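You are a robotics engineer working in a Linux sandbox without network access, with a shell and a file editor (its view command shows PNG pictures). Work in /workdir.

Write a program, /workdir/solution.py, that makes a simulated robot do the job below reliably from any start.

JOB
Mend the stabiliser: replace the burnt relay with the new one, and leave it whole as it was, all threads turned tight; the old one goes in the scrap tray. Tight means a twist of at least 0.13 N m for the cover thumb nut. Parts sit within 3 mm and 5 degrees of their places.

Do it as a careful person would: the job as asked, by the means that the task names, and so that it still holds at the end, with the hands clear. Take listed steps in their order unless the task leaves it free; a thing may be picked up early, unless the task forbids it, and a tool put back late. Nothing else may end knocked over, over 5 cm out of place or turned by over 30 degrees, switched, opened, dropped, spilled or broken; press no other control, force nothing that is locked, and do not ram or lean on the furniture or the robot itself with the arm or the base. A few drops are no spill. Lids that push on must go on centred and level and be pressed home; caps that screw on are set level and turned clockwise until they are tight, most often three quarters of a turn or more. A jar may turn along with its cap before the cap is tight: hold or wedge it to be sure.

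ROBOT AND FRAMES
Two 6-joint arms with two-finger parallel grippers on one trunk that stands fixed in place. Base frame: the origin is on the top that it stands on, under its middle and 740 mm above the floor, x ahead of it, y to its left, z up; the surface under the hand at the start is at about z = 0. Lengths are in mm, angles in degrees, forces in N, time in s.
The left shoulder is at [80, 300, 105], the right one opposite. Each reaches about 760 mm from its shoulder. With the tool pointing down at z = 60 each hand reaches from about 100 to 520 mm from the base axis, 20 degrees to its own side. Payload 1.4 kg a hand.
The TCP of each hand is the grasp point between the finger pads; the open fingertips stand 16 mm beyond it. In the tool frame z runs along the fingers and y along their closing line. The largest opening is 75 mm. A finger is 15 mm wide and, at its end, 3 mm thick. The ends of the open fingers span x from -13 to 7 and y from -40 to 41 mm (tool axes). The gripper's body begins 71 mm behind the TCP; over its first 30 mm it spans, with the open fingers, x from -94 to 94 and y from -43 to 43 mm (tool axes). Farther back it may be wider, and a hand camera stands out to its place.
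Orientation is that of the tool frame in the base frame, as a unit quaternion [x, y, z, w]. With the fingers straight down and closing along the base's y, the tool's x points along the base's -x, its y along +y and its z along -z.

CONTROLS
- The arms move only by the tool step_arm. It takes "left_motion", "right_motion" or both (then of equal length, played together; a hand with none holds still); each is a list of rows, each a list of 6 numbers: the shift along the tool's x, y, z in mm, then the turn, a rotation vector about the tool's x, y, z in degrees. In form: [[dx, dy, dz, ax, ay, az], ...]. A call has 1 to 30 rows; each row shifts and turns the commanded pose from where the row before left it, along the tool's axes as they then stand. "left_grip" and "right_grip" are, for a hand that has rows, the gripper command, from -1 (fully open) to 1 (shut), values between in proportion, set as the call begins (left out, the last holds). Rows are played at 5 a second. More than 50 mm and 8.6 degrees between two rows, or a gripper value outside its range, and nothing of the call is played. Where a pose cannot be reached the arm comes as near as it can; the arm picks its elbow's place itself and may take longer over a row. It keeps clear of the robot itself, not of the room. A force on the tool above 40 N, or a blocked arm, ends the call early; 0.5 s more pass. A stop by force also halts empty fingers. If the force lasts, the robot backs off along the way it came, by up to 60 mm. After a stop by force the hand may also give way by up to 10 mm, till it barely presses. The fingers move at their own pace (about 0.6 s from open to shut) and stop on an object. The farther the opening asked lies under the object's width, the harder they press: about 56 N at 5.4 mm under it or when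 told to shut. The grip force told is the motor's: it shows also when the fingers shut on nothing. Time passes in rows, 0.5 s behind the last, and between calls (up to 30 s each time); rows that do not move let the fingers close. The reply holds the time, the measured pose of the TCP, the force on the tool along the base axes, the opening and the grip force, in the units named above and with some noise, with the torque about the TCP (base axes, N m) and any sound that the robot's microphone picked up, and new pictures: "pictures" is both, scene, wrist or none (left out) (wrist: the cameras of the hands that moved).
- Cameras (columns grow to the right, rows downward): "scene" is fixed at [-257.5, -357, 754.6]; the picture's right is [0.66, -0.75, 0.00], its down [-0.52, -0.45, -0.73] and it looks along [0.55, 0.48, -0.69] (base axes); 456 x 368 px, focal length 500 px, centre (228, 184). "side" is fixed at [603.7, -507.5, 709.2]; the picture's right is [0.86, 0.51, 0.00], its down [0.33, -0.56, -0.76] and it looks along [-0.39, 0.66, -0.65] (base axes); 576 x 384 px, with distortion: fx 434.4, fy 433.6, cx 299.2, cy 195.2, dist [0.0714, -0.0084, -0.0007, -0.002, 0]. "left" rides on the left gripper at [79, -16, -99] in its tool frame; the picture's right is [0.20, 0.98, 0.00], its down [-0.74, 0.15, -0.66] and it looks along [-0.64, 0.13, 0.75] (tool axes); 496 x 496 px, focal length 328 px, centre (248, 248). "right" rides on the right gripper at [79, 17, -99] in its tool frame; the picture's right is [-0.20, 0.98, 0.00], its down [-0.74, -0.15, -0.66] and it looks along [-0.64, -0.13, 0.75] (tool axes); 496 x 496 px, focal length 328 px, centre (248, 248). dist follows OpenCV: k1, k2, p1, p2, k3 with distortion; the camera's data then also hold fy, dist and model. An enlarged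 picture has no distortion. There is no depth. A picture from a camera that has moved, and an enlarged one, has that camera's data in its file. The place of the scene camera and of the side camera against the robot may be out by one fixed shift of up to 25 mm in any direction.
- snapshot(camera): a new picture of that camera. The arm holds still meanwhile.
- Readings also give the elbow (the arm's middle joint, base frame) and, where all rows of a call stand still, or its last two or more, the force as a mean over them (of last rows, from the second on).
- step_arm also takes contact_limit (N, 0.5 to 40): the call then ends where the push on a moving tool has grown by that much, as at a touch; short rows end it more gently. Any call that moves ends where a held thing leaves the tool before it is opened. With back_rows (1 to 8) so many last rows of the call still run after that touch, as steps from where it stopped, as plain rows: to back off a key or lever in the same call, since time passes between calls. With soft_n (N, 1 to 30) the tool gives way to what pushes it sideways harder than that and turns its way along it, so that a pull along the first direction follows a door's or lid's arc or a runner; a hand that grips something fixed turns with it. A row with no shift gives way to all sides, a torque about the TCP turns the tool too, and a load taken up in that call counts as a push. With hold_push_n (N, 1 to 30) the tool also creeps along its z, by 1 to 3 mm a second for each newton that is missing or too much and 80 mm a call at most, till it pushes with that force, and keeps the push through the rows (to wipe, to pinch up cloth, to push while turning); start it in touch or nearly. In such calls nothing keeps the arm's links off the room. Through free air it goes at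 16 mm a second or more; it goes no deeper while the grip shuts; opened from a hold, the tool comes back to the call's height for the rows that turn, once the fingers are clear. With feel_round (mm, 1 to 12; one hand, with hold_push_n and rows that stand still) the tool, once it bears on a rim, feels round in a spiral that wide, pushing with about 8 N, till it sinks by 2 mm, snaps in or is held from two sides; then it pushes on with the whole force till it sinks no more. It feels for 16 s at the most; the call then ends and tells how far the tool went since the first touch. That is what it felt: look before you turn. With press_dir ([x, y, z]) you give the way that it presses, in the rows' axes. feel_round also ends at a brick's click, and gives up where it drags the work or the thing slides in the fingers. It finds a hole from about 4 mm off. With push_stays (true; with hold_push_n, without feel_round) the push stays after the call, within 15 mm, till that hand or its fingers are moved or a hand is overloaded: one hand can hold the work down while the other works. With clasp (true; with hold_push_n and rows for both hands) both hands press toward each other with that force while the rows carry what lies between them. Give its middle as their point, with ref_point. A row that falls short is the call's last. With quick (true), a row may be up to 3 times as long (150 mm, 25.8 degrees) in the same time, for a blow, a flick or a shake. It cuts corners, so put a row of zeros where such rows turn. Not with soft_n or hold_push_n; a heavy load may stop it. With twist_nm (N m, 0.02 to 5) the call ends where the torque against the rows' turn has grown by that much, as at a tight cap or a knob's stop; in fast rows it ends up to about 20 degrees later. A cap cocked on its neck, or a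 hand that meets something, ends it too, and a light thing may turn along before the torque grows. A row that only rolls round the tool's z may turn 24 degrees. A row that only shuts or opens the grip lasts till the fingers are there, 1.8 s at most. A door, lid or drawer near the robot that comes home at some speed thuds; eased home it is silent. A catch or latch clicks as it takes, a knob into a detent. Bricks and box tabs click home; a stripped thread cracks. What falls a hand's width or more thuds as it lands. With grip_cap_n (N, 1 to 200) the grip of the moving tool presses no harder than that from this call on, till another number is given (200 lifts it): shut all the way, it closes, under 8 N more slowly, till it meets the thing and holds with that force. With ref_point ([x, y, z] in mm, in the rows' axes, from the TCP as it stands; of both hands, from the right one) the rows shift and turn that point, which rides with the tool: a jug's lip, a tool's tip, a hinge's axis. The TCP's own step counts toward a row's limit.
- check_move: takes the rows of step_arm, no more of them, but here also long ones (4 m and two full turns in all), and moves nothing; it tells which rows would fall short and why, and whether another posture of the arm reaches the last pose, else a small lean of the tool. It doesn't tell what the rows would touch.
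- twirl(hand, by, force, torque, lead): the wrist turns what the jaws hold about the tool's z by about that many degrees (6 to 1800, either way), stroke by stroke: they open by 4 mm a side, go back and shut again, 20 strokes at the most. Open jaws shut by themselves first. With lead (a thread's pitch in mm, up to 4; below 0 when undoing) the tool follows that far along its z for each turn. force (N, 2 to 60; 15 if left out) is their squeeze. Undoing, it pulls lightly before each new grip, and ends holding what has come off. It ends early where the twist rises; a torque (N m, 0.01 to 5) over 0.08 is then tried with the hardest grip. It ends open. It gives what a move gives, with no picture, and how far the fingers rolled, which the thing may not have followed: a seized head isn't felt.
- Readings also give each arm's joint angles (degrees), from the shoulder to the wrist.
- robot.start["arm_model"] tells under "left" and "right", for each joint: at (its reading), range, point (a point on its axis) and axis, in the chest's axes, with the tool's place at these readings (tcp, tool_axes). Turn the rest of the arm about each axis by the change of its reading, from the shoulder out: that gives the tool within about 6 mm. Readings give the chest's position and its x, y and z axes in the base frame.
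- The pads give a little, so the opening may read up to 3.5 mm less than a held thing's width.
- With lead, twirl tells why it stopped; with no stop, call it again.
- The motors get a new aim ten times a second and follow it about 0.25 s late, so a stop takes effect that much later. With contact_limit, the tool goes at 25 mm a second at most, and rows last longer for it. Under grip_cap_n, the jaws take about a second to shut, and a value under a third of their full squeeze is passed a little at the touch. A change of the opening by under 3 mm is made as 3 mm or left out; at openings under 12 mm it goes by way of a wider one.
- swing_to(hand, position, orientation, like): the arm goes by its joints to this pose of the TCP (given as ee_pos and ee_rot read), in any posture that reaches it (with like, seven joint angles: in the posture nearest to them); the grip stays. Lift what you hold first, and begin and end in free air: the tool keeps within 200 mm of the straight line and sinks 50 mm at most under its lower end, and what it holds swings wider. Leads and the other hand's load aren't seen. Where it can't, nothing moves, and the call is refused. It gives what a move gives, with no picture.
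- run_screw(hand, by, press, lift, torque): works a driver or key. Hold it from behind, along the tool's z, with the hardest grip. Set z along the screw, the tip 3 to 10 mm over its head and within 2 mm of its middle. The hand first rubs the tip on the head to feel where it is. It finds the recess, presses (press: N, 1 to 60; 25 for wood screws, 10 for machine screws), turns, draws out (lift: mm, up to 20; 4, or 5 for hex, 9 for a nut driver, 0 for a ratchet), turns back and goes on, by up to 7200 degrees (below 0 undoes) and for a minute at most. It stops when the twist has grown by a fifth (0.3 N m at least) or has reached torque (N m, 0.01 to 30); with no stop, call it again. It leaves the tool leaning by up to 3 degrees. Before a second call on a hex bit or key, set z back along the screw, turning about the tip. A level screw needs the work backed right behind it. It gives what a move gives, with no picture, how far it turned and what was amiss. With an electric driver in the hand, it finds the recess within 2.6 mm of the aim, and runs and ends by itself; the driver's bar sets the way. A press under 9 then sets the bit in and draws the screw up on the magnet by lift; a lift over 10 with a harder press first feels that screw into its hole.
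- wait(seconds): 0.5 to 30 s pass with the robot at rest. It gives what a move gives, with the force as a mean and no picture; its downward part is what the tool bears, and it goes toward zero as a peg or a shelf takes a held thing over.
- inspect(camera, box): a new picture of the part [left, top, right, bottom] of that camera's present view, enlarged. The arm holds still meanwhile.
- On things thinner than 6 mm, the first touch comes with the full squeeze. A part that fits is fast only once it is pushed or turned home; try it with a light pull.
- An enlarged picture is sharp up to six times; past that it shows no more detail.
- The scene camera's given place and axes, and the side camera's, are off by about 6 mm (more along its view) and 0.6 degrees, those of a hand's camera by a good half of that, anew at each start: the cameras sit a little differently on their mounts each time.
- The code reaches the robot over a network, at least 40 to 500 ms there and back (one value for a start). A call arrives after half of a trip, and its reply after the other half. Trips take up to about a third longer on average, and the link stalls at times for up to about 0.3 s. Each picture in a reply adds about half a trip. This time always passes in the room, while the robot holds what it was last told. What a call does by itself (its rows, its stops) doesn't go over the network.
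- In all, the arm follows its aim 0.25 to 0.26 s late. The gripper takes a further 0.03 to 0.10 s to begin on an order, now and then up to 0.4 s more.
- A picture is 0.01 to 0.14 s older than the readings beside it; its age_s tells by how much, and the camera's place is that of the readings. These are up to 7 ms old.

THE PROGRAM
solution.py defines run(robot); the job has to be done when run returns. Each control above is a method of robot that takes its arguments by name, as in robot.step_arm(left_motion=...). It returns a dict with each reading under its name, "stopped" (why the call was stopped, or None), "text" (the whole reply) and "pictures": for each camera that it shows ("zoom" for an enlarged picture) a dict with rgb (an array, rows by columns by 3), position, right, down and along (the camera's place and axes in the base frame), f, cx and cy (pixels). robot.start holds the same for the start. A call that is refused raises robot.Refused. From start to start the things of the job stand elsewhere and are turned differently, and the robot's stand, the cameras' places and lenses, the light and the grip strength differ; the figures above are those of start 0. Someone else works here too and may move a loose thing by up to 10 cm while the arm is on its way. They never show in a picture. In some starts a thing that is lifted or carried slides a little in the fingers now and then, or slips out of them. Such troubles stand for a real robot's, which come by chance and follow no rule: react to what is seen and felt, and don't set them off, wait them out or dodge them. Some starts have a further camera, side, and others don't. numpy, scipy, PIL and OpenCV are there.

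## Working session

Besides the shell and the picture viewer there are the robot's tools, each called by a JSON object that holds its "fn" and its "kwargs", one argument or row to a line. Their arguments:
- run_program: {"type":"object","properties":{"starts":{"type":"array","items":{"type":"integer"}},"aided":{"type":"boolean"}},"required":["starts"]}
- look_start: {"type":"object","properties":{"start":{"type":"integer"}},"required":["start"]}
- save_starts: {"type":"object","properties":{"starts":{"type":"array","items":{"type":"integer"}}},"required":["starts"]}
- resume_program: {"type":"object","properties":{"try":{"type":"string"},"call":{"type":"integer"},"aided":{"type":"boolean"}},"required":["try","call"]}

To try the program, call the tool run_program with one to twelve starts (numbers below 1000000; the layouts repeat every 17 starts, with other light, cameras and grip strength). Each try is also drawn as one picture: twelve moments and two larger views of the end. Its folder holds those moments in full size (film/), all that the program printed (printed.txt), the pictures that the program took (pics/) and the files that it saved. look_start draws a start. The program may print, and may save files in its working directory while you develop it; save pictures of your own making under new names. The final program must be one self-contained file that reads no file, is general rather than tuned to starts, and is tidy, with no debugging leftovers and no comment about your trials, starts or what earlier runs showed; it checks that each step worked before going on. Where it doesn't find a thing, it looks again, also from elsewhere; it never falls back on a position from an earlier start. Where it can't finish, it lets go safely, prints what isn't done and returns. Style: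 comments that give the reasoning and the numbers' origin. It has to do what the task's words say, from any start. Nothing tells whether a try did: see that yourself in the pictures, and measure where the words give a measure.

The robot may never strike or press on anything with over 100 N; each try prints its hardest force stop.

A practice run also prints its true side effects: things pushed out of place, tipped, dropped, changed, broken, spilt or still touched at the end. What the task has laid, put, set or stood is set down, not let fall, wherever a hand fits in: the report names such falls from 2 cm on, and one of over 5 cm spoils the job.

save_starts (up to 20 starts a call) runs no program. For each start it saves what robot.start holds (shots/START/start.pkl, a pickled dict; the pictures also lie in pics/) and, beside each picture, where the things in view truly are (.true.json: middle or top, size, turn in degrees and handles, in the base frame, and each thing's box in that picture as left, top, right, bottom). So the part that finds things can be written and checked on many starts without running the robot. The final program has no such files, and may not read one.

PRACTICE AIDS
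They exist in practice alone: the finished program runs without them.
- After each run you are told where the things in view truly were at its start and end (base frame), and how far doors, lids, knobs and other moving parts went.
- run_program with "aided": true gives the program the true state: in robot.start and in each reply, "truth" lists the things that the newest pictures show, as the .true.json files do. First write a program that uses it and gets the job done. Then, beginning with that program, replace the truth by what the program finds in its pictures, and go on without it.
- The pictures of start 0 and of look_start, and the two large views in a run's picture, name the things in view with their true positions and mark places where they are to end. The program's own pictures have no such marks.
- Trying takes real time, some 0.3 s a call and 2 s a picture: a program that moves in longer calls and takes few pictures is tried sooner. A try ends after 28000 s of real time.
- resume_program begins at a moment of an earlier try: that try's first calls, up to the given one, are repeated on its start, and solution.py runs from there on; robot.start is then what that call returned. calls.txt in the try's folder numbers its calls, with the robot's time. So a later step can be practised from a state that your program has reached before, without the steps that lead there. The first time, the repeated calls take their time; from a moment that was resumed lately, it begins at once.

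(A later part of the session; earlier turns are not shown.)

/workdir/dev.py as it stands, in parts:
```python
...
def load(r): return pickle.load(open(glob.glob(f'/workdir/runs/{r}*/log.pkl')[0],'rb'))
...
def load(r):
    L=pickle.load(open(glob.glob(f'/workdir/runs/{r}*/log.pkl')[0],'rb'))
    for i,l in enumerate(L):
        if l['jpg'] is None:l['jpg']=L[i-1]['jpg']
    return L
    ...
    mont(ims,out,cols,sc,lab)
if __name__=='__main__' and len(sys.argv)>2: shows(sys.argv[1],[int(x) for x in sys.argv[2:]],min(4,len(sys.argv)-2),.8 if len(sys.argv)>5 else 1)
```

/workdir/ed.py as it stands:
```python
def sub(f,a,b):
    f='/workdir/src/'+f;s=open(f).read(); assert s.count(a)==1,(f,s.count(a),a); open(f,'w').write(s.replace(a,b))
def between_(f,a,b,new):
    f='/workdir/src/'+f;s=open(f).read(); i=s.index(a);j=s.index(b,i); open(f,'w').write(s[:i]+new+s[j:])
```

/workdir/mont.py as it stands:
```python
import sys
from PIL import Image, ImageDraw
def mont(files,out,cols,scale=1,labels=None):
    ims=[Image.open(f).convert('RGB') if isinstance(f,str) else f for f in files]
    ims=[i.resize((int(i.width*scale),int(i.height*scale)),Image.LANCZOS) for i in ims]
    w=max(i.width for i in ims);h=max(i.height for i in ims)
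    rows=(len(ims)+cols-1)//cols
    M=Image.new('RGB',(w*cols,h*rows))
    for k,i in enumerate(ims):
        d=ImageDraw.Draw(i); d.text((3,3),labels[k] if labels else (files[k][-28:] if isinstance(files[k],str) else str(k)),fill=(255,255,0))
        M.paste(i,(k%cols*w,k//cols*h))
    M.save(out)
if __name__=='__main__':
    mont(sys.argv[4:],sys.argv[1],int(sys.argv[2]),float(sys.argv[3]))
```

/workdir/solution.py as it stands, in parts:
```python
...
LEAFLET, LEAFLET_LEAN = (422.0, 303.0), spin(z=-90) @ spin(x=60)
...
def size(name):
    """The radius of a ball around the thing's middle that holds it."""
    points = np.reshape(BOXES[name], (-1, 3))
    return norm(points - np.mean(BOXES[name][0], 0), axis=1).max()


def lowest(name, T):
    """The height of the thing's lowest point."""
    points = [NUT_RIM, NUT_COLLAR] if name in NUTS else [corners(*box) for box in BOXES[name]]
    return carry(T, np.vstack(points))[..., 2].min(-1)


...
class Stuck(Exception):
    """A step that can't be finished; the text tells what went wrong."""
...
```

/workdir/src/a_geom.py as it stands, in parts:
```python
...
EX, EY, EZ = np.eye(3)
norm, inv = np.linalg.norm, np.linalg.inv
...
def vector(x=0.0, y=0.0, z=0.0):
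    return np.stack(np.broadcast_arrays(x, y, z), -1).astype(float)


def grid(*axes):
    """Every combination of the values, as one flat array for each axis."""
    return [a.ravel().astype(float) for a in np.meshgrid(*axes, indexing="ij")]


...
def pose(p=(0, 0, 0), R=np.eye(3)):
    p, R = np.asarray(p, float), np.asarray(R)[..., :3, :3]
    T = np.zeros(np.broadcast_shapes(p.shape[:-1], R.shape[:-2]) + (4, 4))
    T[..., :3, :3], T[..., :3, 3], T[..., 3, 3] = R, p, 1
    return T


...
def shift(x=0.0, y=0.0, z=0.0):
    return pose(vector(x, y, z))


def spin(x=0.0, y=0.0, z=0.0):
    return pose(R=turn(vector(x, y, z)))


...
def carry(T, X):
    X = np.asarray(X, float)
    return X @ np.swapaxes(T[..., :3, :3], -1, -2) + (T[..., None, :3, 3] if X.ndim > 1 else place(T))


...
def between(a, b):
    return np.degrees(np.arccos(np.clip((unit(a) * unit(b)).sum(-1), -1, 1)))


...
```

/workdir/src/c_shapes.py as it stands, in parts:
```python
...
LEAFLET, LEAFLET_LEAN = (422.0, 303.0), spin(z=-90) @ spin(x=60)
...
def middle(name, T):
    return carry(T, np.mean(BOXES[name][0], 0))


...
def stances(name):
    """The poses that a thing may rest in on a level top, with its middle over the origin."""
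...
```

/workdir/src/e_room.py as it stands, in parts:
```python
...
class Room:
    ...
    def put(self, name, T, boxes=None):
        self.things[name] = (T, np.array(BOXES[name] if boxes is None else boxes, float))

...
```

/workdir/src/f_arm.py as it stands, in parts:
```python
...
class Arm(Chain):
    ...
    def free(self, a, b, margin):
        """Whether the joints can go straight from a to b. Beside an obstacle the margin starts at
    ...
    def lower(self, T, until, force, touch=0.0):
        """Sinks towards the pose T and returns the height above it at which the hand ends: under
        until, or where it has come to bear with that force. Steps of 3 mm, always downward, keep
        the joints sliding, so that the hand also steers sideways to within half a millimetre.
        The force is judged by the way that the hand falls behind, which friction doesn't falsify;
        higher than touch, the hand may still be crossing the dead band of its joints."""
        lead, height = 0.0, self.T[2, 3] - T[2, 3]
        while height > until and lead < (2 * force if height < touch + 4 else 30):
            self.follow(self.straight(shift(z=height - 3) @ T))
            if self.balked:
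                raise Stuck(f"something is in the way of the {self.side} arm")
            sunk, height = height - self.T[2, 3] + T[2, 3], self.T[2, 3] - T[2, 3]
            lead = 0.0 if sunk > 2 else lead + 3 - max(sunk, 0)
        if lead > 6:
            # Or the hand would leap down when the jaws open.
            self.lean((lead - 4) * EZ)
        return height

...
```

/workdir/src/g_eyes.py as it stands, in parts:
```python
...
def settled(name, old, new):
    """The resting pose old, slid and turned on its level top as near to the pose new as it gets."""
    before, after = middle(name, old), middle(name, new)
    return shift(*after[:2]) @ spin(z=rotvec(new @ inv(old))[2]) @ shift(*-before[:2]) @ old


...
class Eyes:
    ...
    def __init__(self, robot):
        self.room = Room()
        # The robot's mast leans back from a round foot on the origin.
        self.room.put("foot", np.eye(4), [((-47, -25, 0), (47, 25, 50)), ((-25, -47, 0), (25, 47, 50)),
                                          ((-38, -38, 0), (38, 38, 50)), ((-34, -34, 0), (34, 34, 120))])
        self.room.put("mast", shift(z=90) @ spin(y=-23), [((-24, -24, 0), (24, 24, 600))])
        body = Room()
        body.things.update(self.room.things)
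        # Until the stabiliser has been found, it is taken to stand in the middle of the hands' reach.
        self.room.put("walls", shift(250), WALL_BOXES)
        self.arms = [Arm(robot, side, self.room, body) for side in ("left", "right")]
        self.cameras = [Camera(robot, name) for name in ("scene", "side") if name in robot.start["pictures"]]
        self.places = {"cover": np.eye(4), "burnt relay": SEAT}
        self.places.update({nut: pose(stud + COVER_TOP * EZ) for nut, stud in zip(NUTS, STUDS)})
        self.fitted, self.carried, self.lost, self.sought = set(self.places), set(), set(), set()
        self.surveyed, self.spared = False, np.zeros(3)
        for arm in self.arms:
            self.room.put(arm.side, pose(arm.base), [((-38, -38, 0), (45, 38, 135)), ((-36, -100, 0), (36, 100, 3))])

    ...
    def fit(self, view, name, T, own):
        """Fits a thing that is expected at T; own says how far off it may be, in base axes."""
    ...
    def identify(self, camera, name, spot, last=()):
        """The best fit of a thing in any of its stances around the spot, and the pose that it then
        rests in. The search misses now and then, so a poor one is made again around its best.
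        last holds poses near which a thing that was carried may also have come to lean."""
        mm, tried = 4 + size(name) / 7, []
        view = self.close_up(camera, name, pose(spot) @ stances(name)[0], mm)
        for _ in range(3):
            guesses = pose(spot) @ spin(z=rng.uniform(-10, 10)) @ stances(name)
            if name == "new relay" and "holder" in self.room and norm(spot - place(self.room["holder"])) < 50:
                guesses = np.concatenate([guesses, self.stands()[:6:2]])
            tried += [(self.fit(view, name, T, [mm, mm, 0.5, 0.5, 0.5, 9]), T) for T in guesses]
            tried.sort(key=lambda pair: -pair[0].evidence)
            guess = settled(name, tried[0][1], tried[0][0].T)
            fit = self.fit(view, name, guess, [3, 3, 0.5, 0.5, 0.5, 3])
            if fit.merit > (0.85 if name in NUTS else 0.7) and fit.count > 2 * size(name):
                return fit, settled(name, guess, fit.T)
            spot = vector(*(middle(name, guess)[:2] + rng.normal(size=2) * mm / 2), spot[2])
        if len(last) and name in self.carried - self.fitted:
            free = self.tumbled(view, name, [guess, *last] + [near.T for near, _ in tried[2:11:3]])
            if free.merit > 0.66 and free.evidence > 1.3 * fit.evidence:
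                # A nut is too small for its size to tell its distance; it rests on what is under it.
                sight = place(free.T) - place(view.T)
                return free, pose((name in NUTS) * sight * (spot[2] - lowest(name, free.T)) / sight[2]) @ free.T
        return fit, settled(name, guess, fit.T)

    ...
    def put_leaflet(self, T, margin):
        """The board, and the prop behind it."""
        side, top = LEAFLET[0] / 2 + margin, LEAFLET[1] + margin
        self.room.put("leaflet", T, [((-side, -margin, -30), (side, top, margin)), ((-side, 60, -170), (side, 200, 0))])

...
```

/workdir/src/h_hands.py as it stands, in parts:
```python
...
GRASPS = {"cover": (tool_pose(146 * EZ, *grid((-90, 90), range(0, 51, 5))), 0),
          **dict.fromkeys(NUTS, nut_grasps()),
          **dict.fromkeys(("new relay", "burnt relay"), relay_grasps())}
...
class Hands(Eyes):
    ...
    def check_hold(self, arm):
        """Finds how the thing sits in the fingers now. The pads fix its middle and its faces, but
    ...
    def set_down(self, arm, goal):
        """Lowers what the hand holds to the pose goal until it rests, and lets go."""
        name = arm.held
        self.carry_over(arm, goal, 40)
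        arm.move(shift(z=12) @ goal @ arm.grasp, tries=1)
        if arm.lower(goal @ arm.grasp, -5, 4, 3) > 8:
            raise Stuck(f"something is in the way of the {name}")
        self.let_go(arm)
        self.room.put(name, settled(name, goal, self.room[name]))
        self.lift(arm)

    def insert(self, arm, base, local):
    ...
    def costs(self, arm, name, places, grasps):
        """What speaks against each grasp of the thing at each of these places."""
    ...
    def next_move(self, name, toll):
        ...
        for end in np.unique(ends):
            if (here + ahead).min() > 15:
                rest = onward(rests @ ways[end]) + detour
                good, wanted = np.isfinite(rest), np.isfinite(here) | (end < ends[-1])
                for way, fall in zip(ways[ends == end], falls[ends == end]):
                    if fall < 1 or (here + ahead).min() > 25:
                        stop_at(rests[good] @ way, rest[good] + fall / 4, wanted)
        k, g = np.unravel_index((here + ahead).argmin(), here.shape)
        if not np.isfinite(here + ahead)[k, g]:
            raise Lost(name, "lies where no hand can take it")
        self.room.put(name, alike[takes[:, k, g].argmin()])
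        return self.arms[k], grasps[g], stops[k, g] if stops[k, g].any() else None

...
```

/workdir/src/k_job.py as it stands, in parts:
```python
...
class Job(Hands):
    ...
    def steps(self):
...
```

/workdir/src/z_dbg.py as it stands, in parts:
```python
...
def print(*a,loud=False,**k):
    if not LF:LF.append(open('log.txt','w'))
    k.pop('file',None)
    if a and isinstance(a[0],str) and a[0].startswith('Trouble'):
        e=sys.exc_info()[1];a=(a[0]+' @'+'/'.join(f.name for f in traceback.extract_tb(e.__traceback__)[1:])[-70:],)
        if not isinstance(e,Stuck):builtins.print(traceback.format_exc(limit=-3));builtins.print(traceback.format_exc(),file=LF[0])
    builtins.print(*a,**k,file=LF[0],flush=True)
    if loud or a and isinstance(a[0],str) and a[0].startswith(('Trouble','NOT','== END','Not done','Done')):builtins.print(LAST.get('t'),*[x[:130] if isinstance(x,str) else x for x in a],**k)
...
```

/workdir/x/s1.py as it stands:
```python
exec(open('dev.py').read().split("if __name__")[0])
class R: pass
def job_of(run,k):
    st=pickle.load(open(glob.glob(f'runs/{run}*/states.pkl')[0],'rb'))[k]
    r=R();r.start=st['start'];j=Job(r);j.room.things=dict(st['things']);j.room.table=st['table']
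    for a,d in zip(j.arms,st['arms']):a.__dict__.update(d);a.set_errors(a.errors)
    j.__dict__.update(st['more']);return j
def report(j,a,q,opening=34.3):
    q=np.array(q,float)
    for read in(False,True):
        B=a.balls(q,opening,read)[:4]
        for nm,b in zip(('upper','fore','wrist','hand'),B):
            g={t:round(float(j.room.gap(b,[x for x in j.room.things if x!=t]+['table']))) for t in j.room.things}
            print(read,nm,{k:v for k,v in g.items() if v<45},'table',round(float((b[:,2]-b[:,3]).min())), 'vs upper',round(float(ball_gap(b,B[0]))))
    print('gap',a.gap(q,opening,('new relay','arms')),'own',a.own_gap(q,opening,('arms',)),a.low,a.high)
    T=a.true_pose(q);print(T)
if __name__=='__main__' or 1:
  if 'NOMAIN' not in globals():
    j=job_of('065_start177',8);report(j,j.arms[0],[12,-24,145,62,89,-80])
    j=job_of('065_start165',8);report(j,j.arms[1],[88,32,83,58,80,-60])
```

View /workdir/v/a.png

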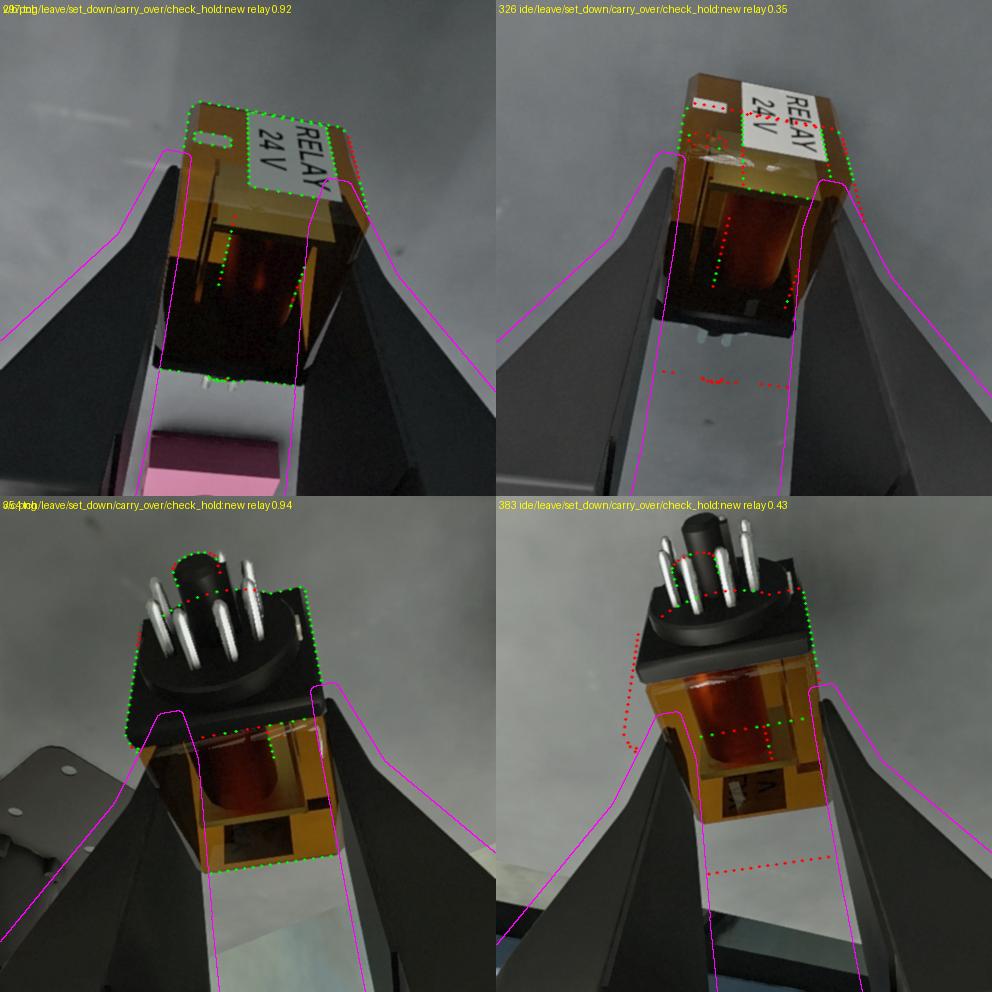

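```bash
cd /workdir && sed -n 474,503p runs/065_start177/log.txt | cut -c1-200; echo; sed -n 509,583p runs/065_start165/log.txt | grep -v check_hold | cut -c1-180
```

```text
== 9 put the cover on call 564 t 1022.1 real 1208
  move cover left b40 [  0.   0. 146.] None
   [595] put_cover_on/study/confirm chassis 0.9 243 [-0.1 -0.5  0.2 -0.   0.2 -0.2]
  move cover left b40 [  0.   0. 146.] None
   [596] put_cover_on/fetch/pick/confirm cover 0.94 76 [ 0.3  0.2 -0.8  0.   0.1 -0. ]
   lower put_cover_on/fetch/pick (1.5, 6) [-0.1 -0.  -0.3] [-0.   0.5 -0. ] [3.6 1.1 2.9]
   [597] put_cover_on/fetch/pick/confirm cover 0.88 56 [-1.1 -1.2 -0.8 -0.1  0.1 -0.2]
   ! 1059.8 stopped in row 3 (left hand): the held thing left the tool; the commanded pose is now the measured one  put_cover_on/fetch/lift/move
Trouble: the cover slipped out of the fingers. @put_cover_on/fetch/lift/move/follow/trace/play/play
   [753] identify scene cover [ 475.7 -333.     0. ] 0.75 33 [ 537.8 -297.    28.9] 51
   [754] recover/find_again/find/study cover 0.75 33 [ 0.4  0.   0.5 -0.  -0.4  0.3]
   [910] identify scene cover [ 537.8 -297.     0. ] 0.77 38 [ 531.5 -288.9   38.2] 52
   [911] recover/find_again/find/study/confirm cover 0.72 38 [ 0.2 -0.   0.2 -0.  -0.   0. ]
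  found cover 1067.8 [ 531.7 -288.9   38.2] -34 truth ([496.0, 302.0, 53.0], -40.0, 0)
Trouble: the cover lies where no hand can take it. @put_cover_on/take_cover_off/fetch/w/next_move
   [1067] identify scene cover [ 475.7 -333.     0. ] 0.75 47 [ 520.8 -275.7   52.5] 52
   [1068] recover/find_again/find/study cover 0.74 48 [ 0.1  0.   0.3 -0.   0.1 -0. ]
   [1224] identify scene cover [ 520.8 -275.7    0. ] 0.76 45 [ 525.4 -280.2   49. ] 52
   [1225] recover/find_again/find/study/confirm cover 0.74 48 [ 0.8 -0.3  0.5 -0.   0.  -0. ]
  found cover 1084.0 [ 521.7 -276.    52.5] -33 truth ([496.0, 302.0, 53.0], -40.0, 0)
Trouble: the cover lies where no hand can take it. @put_cover_on/take_cover_off/fetch/w/next_move
   [1381] identify scene cover [ 475.7 -333.     0. ] 0.26 13 [ 577.  -300.5   38.2] 0
   [1537] identify side cover [475.7 295.    0. ] 0.98 188 [495.5 302.3  38.2] 0
   [1538] recover/find_again/find/study cover 0.94 161 [-0.5 -2.5 -0.5 -0.2  0.  -0. ]
   [1694] identify left cover [495.5 302.3   0. ] 0.91 161 [497.  300.6  38.2] 0
   [1695] recover/find_again/find/study/confirm cover 0.92 161 [-0.5 -2.3 -0.5 -0.2  0.1 -0. ]
  found cover 1123.6 [496.9 300.7  38.2] 50 truth ([496.0, 302.0, 53.0], -40.0, 0)
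  move cover left b50 [  0.   0. 146.] None
   [1696] put_cover_on/study/confirm chassis 0.89 224 [0.  0.3 0.  0.1 0.1 0. ]
  move cover left b50 [  0.   0. 146.] None

== 10 tighten the first nut call 598 t 846.4 real 1039
  move first nut left b0 [-0.  0. 19.] None
   [667] screw_on/fetch/pick/confirm first nut 0.99 80 [ 1.3 -1.1 -0.2 -0.1  0.1 -0.4]
   lower screw_on/fetch/pick (1.5, 6) [0.  0.1 0. ] [-0.2 -0.1  1. ] [-0.1  0.1  1.5]
   [668] screw_on/fetch/pick/confirm first nut 0.94 78 [-1.3  0.9 -0.3  0.   0.1  0. ]
   [671] screw_on/insert/confirm cover 0.91 128 [-0.9  0.9 -0.2 -0.  -0.1  0.1]
DROP first nut screw_on/insert/move [216.7  82.4 151.2]
Trouble: the first nut slipped out of the fingers. @<lambda>/screw_on/insert/move/follow/trace/play/play
   [698] identify scene cover [235.3 -18.6  45.6] 0.88 192 [253.6  10.4  83.8] 0
   [699] recover/find_again/find/study/confirm cover 0.86 175 [-1.7 -0.5  0.  -0.   0.1 -0.2]
  found cover 896.6 [252.1   9.9  83.8] 0 truth ([252.0, 10.0, 99.0], -90.0, 0)
   [729] identify scene first nut [231.3  77.4 122. ] 0.86 70 [225.5  80.5 128.4] 0
   [730] recover/find_again/find/study first nut 0.44 75 [-7.5  0.3  0.2  0.   0.1 -0.5]
   [904] identify left first nut [225.5  80.5 122. ] 0.95 81 [217.7  80.7 128.7] 2
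   [905] recover/find_again/find/study/confirm first nut 0.79 81 [-0.  -0.   0.7 -0.1 -0.  -0.1]
  found first nut 900.1 [217.7  80.7 128.7] 8 truth 
   [906] screw_on/undo/confirm cover 0.87 154 [ 0.8  1.5 -0.1  0.1 -0.1  0. ]
   [907] screw_on/undo/confirm cover 0.85 154 [ 1.1 -0.  -0.1  0.1 -0.1  0.1]
   stroke (np.float64(116.0), np.float64(-116.0)) [0.8 1.  0.4] [ 4.3 -2.   2.4] -0.75 20.2 -111 []
   stroke (np.float64(116.0), np.float64(-116.0)) [1.4 2.2 0.9] [ 4.4 -1.8  3.7] -0.74 20.1 -111 []
   ! 937.8 stopped in row 8 (left hand): the held thing left the tool; the commanded pose is now the measured one  screw_on/undo/stroke/sweep
   [908] screw_on/undo/stroke/confirm cover 0.8 150 [ 0.9  1.2  0.  -0.  -0.2  0.1]
Trouble: the first nut isn't on its stud. @<lambda>/screw_on/undo/w/stroke
   [935] identify scene cover [239.3 -18.6  45.6] 0.9 182 [253.5  10.3  83.8] 0
   [936] recover/find_again/find/study/confirm cover 0.9 168 [-1.9 -0.5 -0.1 -0.1  0.2 -0.2]
  found cover 955.3 [251.8   9.8  83.8] 0 truth ([252.0, 10.0, 99.0], -90.0, 0)
   [951] identify scene first nut [231.3  77.4 122. ] 0.86 70 [225.9  80.3 128.4] 0
   [952] recover/find_again/find/study first nut 0.28 76 [-8.7  2.  -0.1  0.   0.  -0.3]
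   [1126] identify left first nut [225.9  80.3 122. ] 0.97 80 [217.6  79.8 128.7] 2
   [1127] recover/find_again/find/study/confirm first nut 0.68 80 [ 0.2  0.3  0.9 -0.1  0.   0.1]
  found first nut 958.4 [217.7  80.1 128.7] 24 truth 
   [1128] screw_on/undo/confirm cover 0.85 148 [ 1.1  1.9  0.1  0.2 -0.1  0. ]
   [1129] screw_on/undo/confirm cover 0.85 150 [ 0.3 -0.1 -0.1  0.1 -0.1  0. ]
   ! 977.9 stopped in row 8 (left hand): the held thing left the tool; the commanded pose is now the measured one  screw_on/undo/stroke/sweep
   [1130] screw_on/undo/stroke/confirm cover 0.83 136 [ 4.5  3.  -0.6  0.2 -0.3  0.3]
Trouble: the first nut isn't on its stud. @<lambda>/screw_on/undo/w/stroke
   [1157] identify scene cover [239.3 -14.6  45.6] 0.94 182 [254.5  11.3  83.8] 0
   [1158] recover/find_again/find/study/confirm cover 0.93 173 [-1.7 -0.6 -0.2 -0.1  0.1 -0.1]
  found cover 994.8 [252.9  10.8  83.8] 0 truth ([254.0, 11.0, 99.0], -90.0, 0)
   [1173] identify scene first nut [231.3  77.4 122. ] 0.87 70 [225.8  80.3 128.5] 0
   [1174] recover/find_again/find/study first nut 0.79 76 [-5.7  0.6  1.1 -0.1 -0.2  0.8]
   [1348] identify left first nut [225.8  80.3 122. ] 0.98 81 [220.1  81.3 128.7] 2
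   [1349] recover/find_again/find/study/confirm first nut 0.69 81 [-0.1 -0.1  0.6 -0.  -0.1 -0.3]
  found first nut 997.7 [220.   81.2 128.7] -15 truth 
   [1350] screw_on/undo/confirm cover 0.86 150 [ 1.3  1.7 -0.2  0.1 -0.1  0.1]
   [1351] screw_on/undo/confirm cover 0.84 151 [ 0.1  0.1 -0.1  0.1 -0.1  0. ]
   stroke (np.float64(116.0), np.float64(-116.0)) [0.4 0.1 0.1] [ 1.7 -0.9  0.3] -0.7 20.3 -111 []
   ! 1025.5 stopped in row 8 (left hand): the held thing left the tool; the commanded pose is now the measured one  screw_on/undo/stroke/sweep
   [1352] screw_on/undo/stroke/confirm cover 0.85 141 [ 1.1  0.3 -0.  -0.1 -0.1  0.1]
Trouble: the first nut isn't on its stud. @<lambda>/screw_on/undo/w/stroke
   [1379] identify scene cover [239.3 -14.6  45.6] 0.93 182 [254.2  11.4  83.8] 0
   [1380] recover/find_again/find/study/confirm cover 0.86 165 [-0.8 -0.4  0.2 -0.   0.  -0.2]
  found cover 1043.2 [253.4  11.1  83.8] 0 truth ([253.0, 11.0, 99.0], -90.0, 0)
   [1395] identify scene first nut [231.3  77.4 122. ] 0.87 70 [225.9  80.5 128.4] 0
   [1396] recover/find_again/find/study first nut 0.75 74 [-6.4 -1.4  1.1 -0.2 -0.1 -0.1]
   [1570] identify left first nut [225.9  80.5 122. ] 0.97 80 [219.4  79.9 128.6] 1
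   [1571] recover/find_again/find/study/confirm first nut 0.68 80 [ 0.   0.2  1.  -0.2 -0.1 -0.1]
  found first nut 1046.0 [219.4  80.1 128.6] -6 truth 
   [1572] screw_on/undo/confirm cover 0.87 150 [ 0.8  1.3 -0.   0.1 -0.1  0. ]
   [1573] screw_on/undo/confirm cover 0.88 151 [-0.1  0.5  0.   0.1 -0.1  0. ]
   stroke (np.float64(116.0), np.float64(-116.0)) [ 0.2 -0.1 -0.2] [ 2.7 -0.4  0.6] -0.76 20.3 -111 []
   stroke (np.float64(116.0), np.float64(-116.0)) [0.9 0.7 0.9] [ 2.7 -1.4  3. ] -0.78 20.1 -110 []
   stroke (np.float64(116.0), np.float64(-116.0)) [0.3 0.3 0.1] [2.6 0.3 1.1] -0.72 20.1 -111 []
   stroke (np.float64(116.0), np.float64(-116.0)) [ 0.8  0.2 -0.1] [ 3.2 -0.5  1.7] -0.74 20.1 -110 []
   stroke (np.float64(116.0), np.float64(-116.0)) [ 0.2  0.3 -0.4] [ 2.1 -1.8  1.9] -0.72 20.1 -111 []
   stroke (np.float64(116.0), np.float64(-116.0)) [ 0.4  0.8 -0.1] [ 3.3 -1.7  4. ] -0.74 20.1 -111 []
   stroke (np.float64(116.0), np.float64(-116.0)) [ 0.4 -0.1 -0.2] [ 3.3 -1.7  1.8] -0.7 20.1 -111 []
   stroke (np.float64(116.0), np.float64(-116.0)) [0.7 0.8 0.2] [ 2.8 -1.6  1.8] -0.76 20.1 -111 []
   lower /undo/put_aside/leave/set_down (-5, 4, 3) [ 0.2  0.1 -0.2] [ 0.3 -0.4 -0.2] [-0.8  1.7  7.4]
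  set down [250. 350.   0.] 0
   [1576] screw_on/undo/put_aside/leave/confirm first nut 0.95 80 [-1.7  0.7  0.2  0.   0.1  0.1]
```

```bash
cd /workdir && grep -n -A22 "class Fit" src/b_vision.py; grep -h "identify" runs/05[3-9]*/log.txt runs/06*/log.txt | python3 -c "
import sys,re,collections
D=collections.defaultdict(list)
for l in sys.stdin:
    m=re.search(r'identify (\w+) ([a-z ]+) \[.*?\] ([\d.]+) (\d+) \[(.*?)\] (\d+)',l)
    if not m: continue
    cam,n,me,c,p,t=m.groups();t=int(t)
    if float(me)>.6: D[(n.split()[-1], 'fixed' if cam in('scene','side') else 'hand', 'lean' if min(abs(t-k) for k in(0,90,180))>6 else 'flat')].append(int(c))
import numpy as np
for k in sorted(D):print(k,len(D[k]),sorted(D[k])[:14],int(np.median(D[k])))
"
```

```text
192:class Fit:
193-    """An object's pose T, the weight of its edge samples that are in sight (count), the share of
194-    that which was found (quality), and the covariance of a screw applied in the object's own axes."""
195-
196-    def __init__(self, T, count=0.0, quality=0.0, cov=None):
197-        self.T, self.count, self.quality, self.cov = T, count, quality, cov
198-        # A few samples may well lie on other things' edges, and a third of many do so by chance.
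199-        self.merit = quality * min(1.0, count / 35) ** 0.5
200-        self.evidence = count * (quality - 0.35)
201-
202-
203-def fit_edges(views, shape, T, spread, search=True):
204-    """Moves the pose T until the edges shape(eye) lie on edges in the views.
205-    spread holds the pose's uncertainty: six standard deviations, or their covariance."""
206-    spread = np.asarray(spread, float)
207-    cov = np.diag(spread ** 2) if spread.ndim == 1 else spread
208-    root = np.linalg.cholesky(cov + 1e-8 * np.eye(6))
209-    start = T
210-
211-    def gather(reach):
212-        parts = []
213-        for view in views:
214-            local = inv(view.T) @ T
('chassis', 'fixed', 'flat') 2 [319, 319] 319
('cover', 'fixed', 'flat') 76 [58, 65, 89, 89, 92, 92, 92, 93, 93, 93, 93, 97, 99, 100] 194
('cover', 'fixed', 'lean') 5 [17, 33, 38, 45, 47] 38
('cover', 'hand', 'flat') 7 [127, 142, 159, 161, 165, 168, 169] 161
('holder', 'fixed', 'flat') 37 [15, 20, 34, 45, 46, 52, 52, 59, 67, 69, 74, 75, 75, 76] 86
('holder', 'hand', 'flat') 3 [31, 53, 58] 53
('nut', 'fixed', 'flat') 24 [40, 60, 62, 65, 70, 70, 70, 70, 72, 73, 75, 75, 76, 76] 75
('nut', 'hand', 'flat') 42 [42, 59, 63, 64, 65, 65, 66, 66, 66, 67, 67, 69, 75, 76] 79
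('relay', 'fixed', 'flat') 48 [25, 36, 57, 70, 72, 78, 81, 86, 87, 92, 95, 100, 101, 104] 113
('relay', 'hand', 'flat') 134 [56, 102, 102, 104, 104, 105, 106, 106, 106, 111, 111, 112, 112, 112] 135
('tray', 'fixed', 'flat') 37 [19, 29, 37, 39, 42, 43, 48, 52, 55, 63, 66, 66, 71, 71] 77
('tray', 'hand', 'flat') 43 [30, 46, 53, 100, 101, 101, 102, 103, 104, 104, 104, 105, 105, 106] 106
```

```bash
cd /workdir && grep -E "leaflet|found first|found second|Trouble" runs/065_start174/log.txt | cut -c1-170 | head; cat > x/s2.py <<'EOF'
NOMAIN=1
exec(open('x/s1.py').read())
j=job_of('065_start174',10)
L=load('065_start174');l=[l for l in L if 'confirm' in l['tag'] and 'nut' in l['tag']][-1];print(l['tag'],l['fit'])
name=l['tag'].split(':')[1]
T=settled(name,stances(name)[2],l['fit']);j.room.put(name,T)
print(T,j.room.things['leaflet'][1],carry(inv(j.room['leaflet']),middle(name,T)))
base=dict(j.room.things)
for margin in(6,4,2,0,-2):
  j.put_leaflet(j.room['leaflet'],margin)
  for arm in j.arms:
    alike=T@spin(z=np.arange(0,360,10))
    c=np.min([j.costs(arm,name,alike,GRASPS[name][0])],(0,1))
    print(margin,arm.side,np.isfinite(c).sum(),c.min(),[round(float(x)) for x in between(GRASPS[name][0][np.isfinite(c)][:,:3,2],-EZ)][:20])
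EOF
python3 -c "exec(open('x/s2.py').read())"
```

```text
  leaflet [497.4  71.   -0. ] -72 truth ([500.0, 74.0, 133.0], -75.0, 0)
  leaflet [499.4  72.7   2.6] -75 truth ([500.0, 74.0, 133.0], -75.0, 0)
Trouble: the first nut slipped out of the fingers. @>/undo/put_aside/leave/w/set_down/carry_over/go/follow/trace/play/play
  found first nut 265.3 [368.5 172.7  11.2] 16 truth 
Trouble: the first nut lies where no hand can take it. @<lambda>/screw_on/fetch/w/next_move
  found first nut 802.7 [368.  173.   11.2] 16 truth 
Trouble: the first nut lies where no hand can take it. @<lambda>/screw_on/fetch/w/next_move
  found first nut 843.6 [368.1 172.5  11.2] 16 truth 
Trouble: the first nut lies where no hand can take it. @<lambda>/screw_on/fetch/w/next_move
  found first nut 883.4 [368.2 173.   11.2] 16 truth 
recover/find_again/find/study/confirm:first nut [[ -0.    -0.28   0.96 362.57]
 [ -0.     0.96   0.28 170.36]
 [ -1.     0.    -0.    10.84]
 [  0.     0.     0.     1.  ]]
[[  0.    -0.28   0.96 362.57]
 [  0.     0.96   0.28 170.36]
 [ -1.     0.     0.    11.2 ]
 [  0.     0.     0.     1.  ]] [[[-217.   -6.  -30.]
  [ 217.  309.    6.]]

 [[-217.   60. -170.]
  [ 217.  200.    0.]]] [-129.04    3.96   11.03]
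6 left 0 inf []
6 right 0 inf []
4 left 2 0.9910940955951945 [115, 120]
4 right 1 1.6616813865422966 [120]
2 left 5 0.874502046763041 [115, 115, 120, 120, 120]
2 right 8 0.8453493809378111 [115, 120, 125, 125, 130, 130, 135, 135]
0 left 8 0.7334618214351581 [115, 115, 115, 120, 120, 120, 125, 130]
0 right 11 0.65508323503809 [115, 120, 120, 120, 125, 125, 125, 130, 130, 135, 135]
-2 left 8 0.6374340865333875 [115, 115, 115, 120, 120, 120, 125, 130]
-2 right 11 0.6101595375852104 [115, 120, 120, 120, 125, 125, 125, 130, 130, 135, 135]
```

```bash
cd /workdir && cat > x/s3.py <<'EOF'
exec(open('dev.py').read().split("if __name__")[0])
import re
E=[]
for f in sorted(glob.glob('runs/06[1-5]*/states.pkl')+glob.glob('runs/05[3-9]*/states.pkl')):
    S=pickle.load(open(f,'rb'))
    if 1 not in S: continue
    t=open(f.replace('states.pkl','log.txt')).read()
    m=re.findall(r'leaflet .* truth \(\[(.*?)\], (.*?),',t)
    if not m: continue
    c=np.array([float(x) for x in m[-1][0].split(',')]);yaw=float(m[-1][1])+90
    Tt=pose(c*[1,1,0])@spin(z=yaw)@shift(-94)@LEAFLET_LEAN
    T,B=S[1]['things']['leaflet']
    P=vector(*grid((-211,211),(0,303)))
    e=carry(inv(Tt)@T,P)-P
    E.append(np.r_[e[:,2],e[0,:2],B[0,1,2]])
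E=np.array(E);print(len(E));print(E.mean(0),E.std(0),E.min(0),E.max(0),sep='\n')
EOF
python3 -c "exec(open('x/s3.py').read())"
```

```text
40
[ 0.38  0.47  0.48  0.56 -0.42  0.63  6.  ]
[2.16 2.52 2.57 2.88 1.52 1.19 0.  ]
[-3.34 -3.87 -7.48 -8.07 -4.66 -2.68  6.  ]
[5.02 5.68 5.23 5.8  2.72 2.72 6.  ]
```

```bash
cd /workdir && cat > x/s4.py <<'EOF'
import glob,re,numpy as np,collections
F=collections.defaultdict(list);END=collections.defaultdict(list)
for f in sorted(glob.glob('runs/06*/steps.txt')+glob.glob('runs/05*/steps.txt')):
    prev=None
    for l in open(f):
        m=re.match(r'(\d+) ([\d.]+) (\S+) ([lr]) n\d+ p\[(.*?)\] f\[(.*?)\]',l)
        if not m: continue
        st=m[3];p=np.array(eval(m[5]));fo=np.array(eval(m[6]))
        if prev and prev[0].endswith('/lower'):
            key=prev[0].split('/')[-2]+':'+('plug' if 'plug' in prev[0] and 'stand_up' not in prev[0] and 'insert' in prev[0] else '')
            if st.endswith('/lower') and prev[1][2]-p[2]>2: F[key].append((prev[2][2],f.split('/')[1],prev[3]))
            elif not st.endswith('/lower'): END[key].append((prev[2][2],f.split('/')[1],prev[3]))
        prev=(st,p,fo,m[1])
for k in F:
    a=sorted(F[k])[::-1];print('free',k,len(a),np.percentile([x[0] for x in a],[50,99]),[(float(x[0]),*x[1:]) for x in a[:4]])
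for k in END:
    a=sorted(END[k])[::-1];print('end',k,len(a),np.percentile([x[0] for x in a],[50,99]),[(float(x[0]),*x[1:]) for x in a[:4]])
EOF
python3 x/s4.py
```

```text
free set_down: 748 [0.9 2.3] [(2.9, '062_start141', '151'), (2.8, '065_start171', '220'), (2.7, '063_start163', '228'), (2.6, '065_start167', '222')]
free pick: 1243 [1.5   3.158] [(4.4, '062_start150', '242'), (4.0, '051_start122', '402'), (3.9, '065_start173', '369'), (3.8, '063_start159', '250')]
free hold_down: 107 [1.4   3.376] [(4.0, '062_start151', '294'), (3.4, '053_start130', '308'), (3.0, '062_start145', '306'), (3.0, '051_start128', '302')]
free insert: 1769 [0.2 3.1] [(8.2, '051_start121', '575'), (6.8, '065_start169', '763'), (5.9, '053_start130', '671'), (5.8, '050_start109', '615')]
free insert:plug 381 [0.9 8.6] [(19.3, '065_start169', '492'), (16.0, '050_start110', '492'), (10.6, '050_start115', '478'), (8.6, '065_start176', '621')]
free stand_up: 24 [0.7   1.354] [(1.4, '050_start110', '432'), (1.2, '062_start145', '430'), (1.2, '053_start130', '441'), (1.1, '051_start121', '414')]
free push_free: 26 [1.55 2.7 ] [(2.8, '062_start152', '375'), (2.4, '062_start152', '382'), (2.2, '051_start118', '439'), (2.1, '063_start164', '412')]
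free lower:plug 10 [0.25  2.219] [(2.3, '055_start139', '385'), (1.4, '055_start139', '363'), (1.3, '055_start139', '387'), (1.3, '055_start139', '360')]
end set_down: 298 [ 5.85 15.4 ] [(26.8, '062_start148', '373'), (15.7, '063_start158', '162'), (15.4, '065_start165', '391'), (15.4, '051_start124', '152')]
end pick: 516 [1.5 3. ] [(3.9, '050_start116', '650'), (3.4, '062_start148', '242'), (3.3, '063_start159', '692'), (3.2, '050_start114', '285')]
end hold_down: 64 [3.5   6.637] [(6.7, '051_start120', '341'), (6.6, '063_start163', '372'), (6.4, '063_start153', '305'), (5.9, '050_start112', '303')]
end stand_up: 68 [3.95  9.158] [(10.9, '061_start139', '484'), (8.3, '065_start170', '429'), (8.3, '051_start111', '434'), (7.6, '051_start128', '432')]
end insert:plug 100 [ 7.9   18.447] [(23.1, '050_start109', '489'), (18.4, '062_start143', '547'), (17.4, '062_start150', '699'), (17.1, '050_start115', '482')]
end put_cover_on: 63 [2.8  7.38] [(8.0, '065_start169', '551'), (7.0, '065_start176', '678'), (6.3, '063_start156', '550'), (6.3, '051_start111', '546')]
end insert: 193 [ 3.2   11.724] [(12.3, '051_start120', '727'), (12.0, '051_start120', '708'), (11.7, '065_start169', '714'), (10.5, '065_start176', '877')]
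end push_free: 4 [1.35  1.694] [(1.7, '051_start118', '445'), (1.5, '062_start152', '384'), (1.2, '063_start164', '418'), (-0.1, '065_start169', '387')]
end lower:plug 1 [5.8 5.8] [(5.8, '055_start139', '374')]
```

```bash
cd /workdir && cat > /tmp/e.py <<'EOF'
exec(open('/workdir/ed.py').read())
sub('f_arm.py','''        The force is judged by the way that the hand falls behind, which friction doesn't falsify;
        higher than touch, the hand may still be crossing the dead band of its joints."""
        lead, height = 0.0, self.T[2, 3] - T[2, 3]
        while height > until and lead < (2 * force if height < touch + 4 else 30):
''','''        The force is judged by the way that the hand falls behind, for its reading may be 10 N off;
        higher than touch, the hand may still be crossing the dead band of its joints."""
        lead, height = 0.0, self.T[2, 3] - T[2, 3]
        while height > until and lead < (2 * force if height < touch + 4 else 30) and self.force[2] < force + 10:
''')
sub('h_hands.py','''        if arm.lower(goal @ arm.grasp, -5, 4, 3) > 8:
            raise Stuck(f"something is in the way of the {name}")
''','''        if arm.lower(goal @ arm.grasp, -5, 4, 3) > 8:
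            # It may rest all the same, having slid down in the fingers.
            self.check_hold(arm)
            if lowest(name, arm.T @ inv(arm.grasp)) > lowest(name, goal) + 6:
                raise Stuck(f"something is in the way of the {name}")
''')
sub('g_eyes.py','''            if free.merit > 0.66 and free.evidence > 1.3 * fit.evidence:
''','''            # Free to turn every way, a glimpse of an outline fits almost anything.
            if free.merit > 0.66 and free.count > size(name) / 2 and free.evidence > 1.3 * fit.evidence:
''')
sub('g_eyes.py','''        side, top = LEAFLET[0] / 2 + margin, LEAFLET[1] + margin
''','''        side, top, self.margin = LEAFLET[0] / 2 + margin, LEAFLET[1] + margin, margin
''')
sub('g_eyes.py','''        self.surveyed, self.spared = False, np.zeros(3)
''','''        self.surveyed, self.spared, self.margin = False, np.zeros(3), 0.0
''')
sub('h_hands.py','''        if not np.isfinite(here + ahead)[k, g]:
''','''        if not np.isfinite(here + ahead)[k, g]:
            # What has rolled up to the leaflet can only be had if the fingertips may brush that.
            self.put_leaflet(self.room["leaflet"], self.margin / 2)
''')
EOF
python3 /tmp/e.py; cat mk.sh; grep -n "== 10" runs/065_start174/log.txt; grep -n "== 8" runs/065_start177/log.txt; cat > /tmp/set.py <<'EOF'
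RESUME=('065_start174',10)
_rs=restore
def restore(robot,st):
    j=_rs(robot,st);j.margin=6.0;return j
EOF
./mk.sh "$(cat /tmp/set.py)"; tail -5 solution.py
```

```text
#!/bin/bash
# mk.sh 'python settings' : debug build
cd /workdir; (cat src/[a-y]_*.py src/z_dbg.py; echo "$1") > solution.py; python3 -m py_compile solution.py
439:== 10 tighten the first nut call 511 t 756.4 real 921
186:== 8 plug the new relay in call 362 t 704.0 real 836
Hands.push_free=push_free
RESUME=('065_start174',10)
_rs=restore
def restore(robot,st):
    j=_rs(robot,st);j.margin=6.0;return j
```

{"fn": "resume_program", "kwargs": {
  "try": "065_start174",
  "call": 511,
  "aided": true
}}

```text
start 174: the program ran to its end; ended at 1191 s after 255 calls; force stops 0; side effects: none; picture: runs/066_start174/film.png
truly, at the start (base frame, mm): stabiliser cover middle [253.0, 10.0, 99.0], turned -90.0 degrees; new relay middle [314.0, 220.0, 18.0], turned 80.0 degrees; cover thumb nut middle [289.0, -62.0, 129.0], turned -90.0 degrees; cover thumb nut middle [217.0, 82.0, 129.0], turned -90.0 degrees; scrap top [238.0, -220.0, 4.0], turned -90.0 degrees; relay holder middle [223.0, 210.0, 10.0], turned -90.0 degrees; scrap tray middle [238.0, -220.0, 13.0], turned -90.0 degrees; leaflet middle [500.0, 74.0, 133.0], turned -75.0 degrees; voltage stabiliser middle [253.0, 10.0, 67.0], turned -90.0 degrees
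truly, at the end (base frame, mm): stabiliser cover middle [253.0, 10.0, 99.0], turned -90.0 degrees; new relay middle [242.0, -36.0, 81.0], turned -90.0 degrees; cover thumb nut middle [289.0, -62.0, 128.0], turned 90.0 degrees; cover thumb nut middle [217.0, 82.0, 128.0], turned 5.0 degrees; burnt relay middle [237.0, -213.0, 22.0], turned -91.0 degrees; scrap top [238.0, -220.0, 4.0], turned -90.0 degrees; scrap tray middle [238.0, -220.0, 13.0], turned -90.0 degrees; relay holder middle [222.0, 207.0, 10.0], turned -90.0 degrees; voltage stabiliser middle [253.0, 10.0, 67.0], turned -90.0 degrees; leaflet middle [502.0, 74.0, 133.0], turned -76.0 degrees
756.5 Trouble: the first nut lies where no hand can take it. @<lambda>/screw_on/fetch/w/next_move
1190.8 == END call 766 t 1190.8 real 686
```

```bash
cd /workdir && cp -r src old/src_066 && cat src/[a-y]_*.py > solution.py && python3 -m py_compile solution.py && awk 'length>120' solution.py | wc -l
```

```text
0
```

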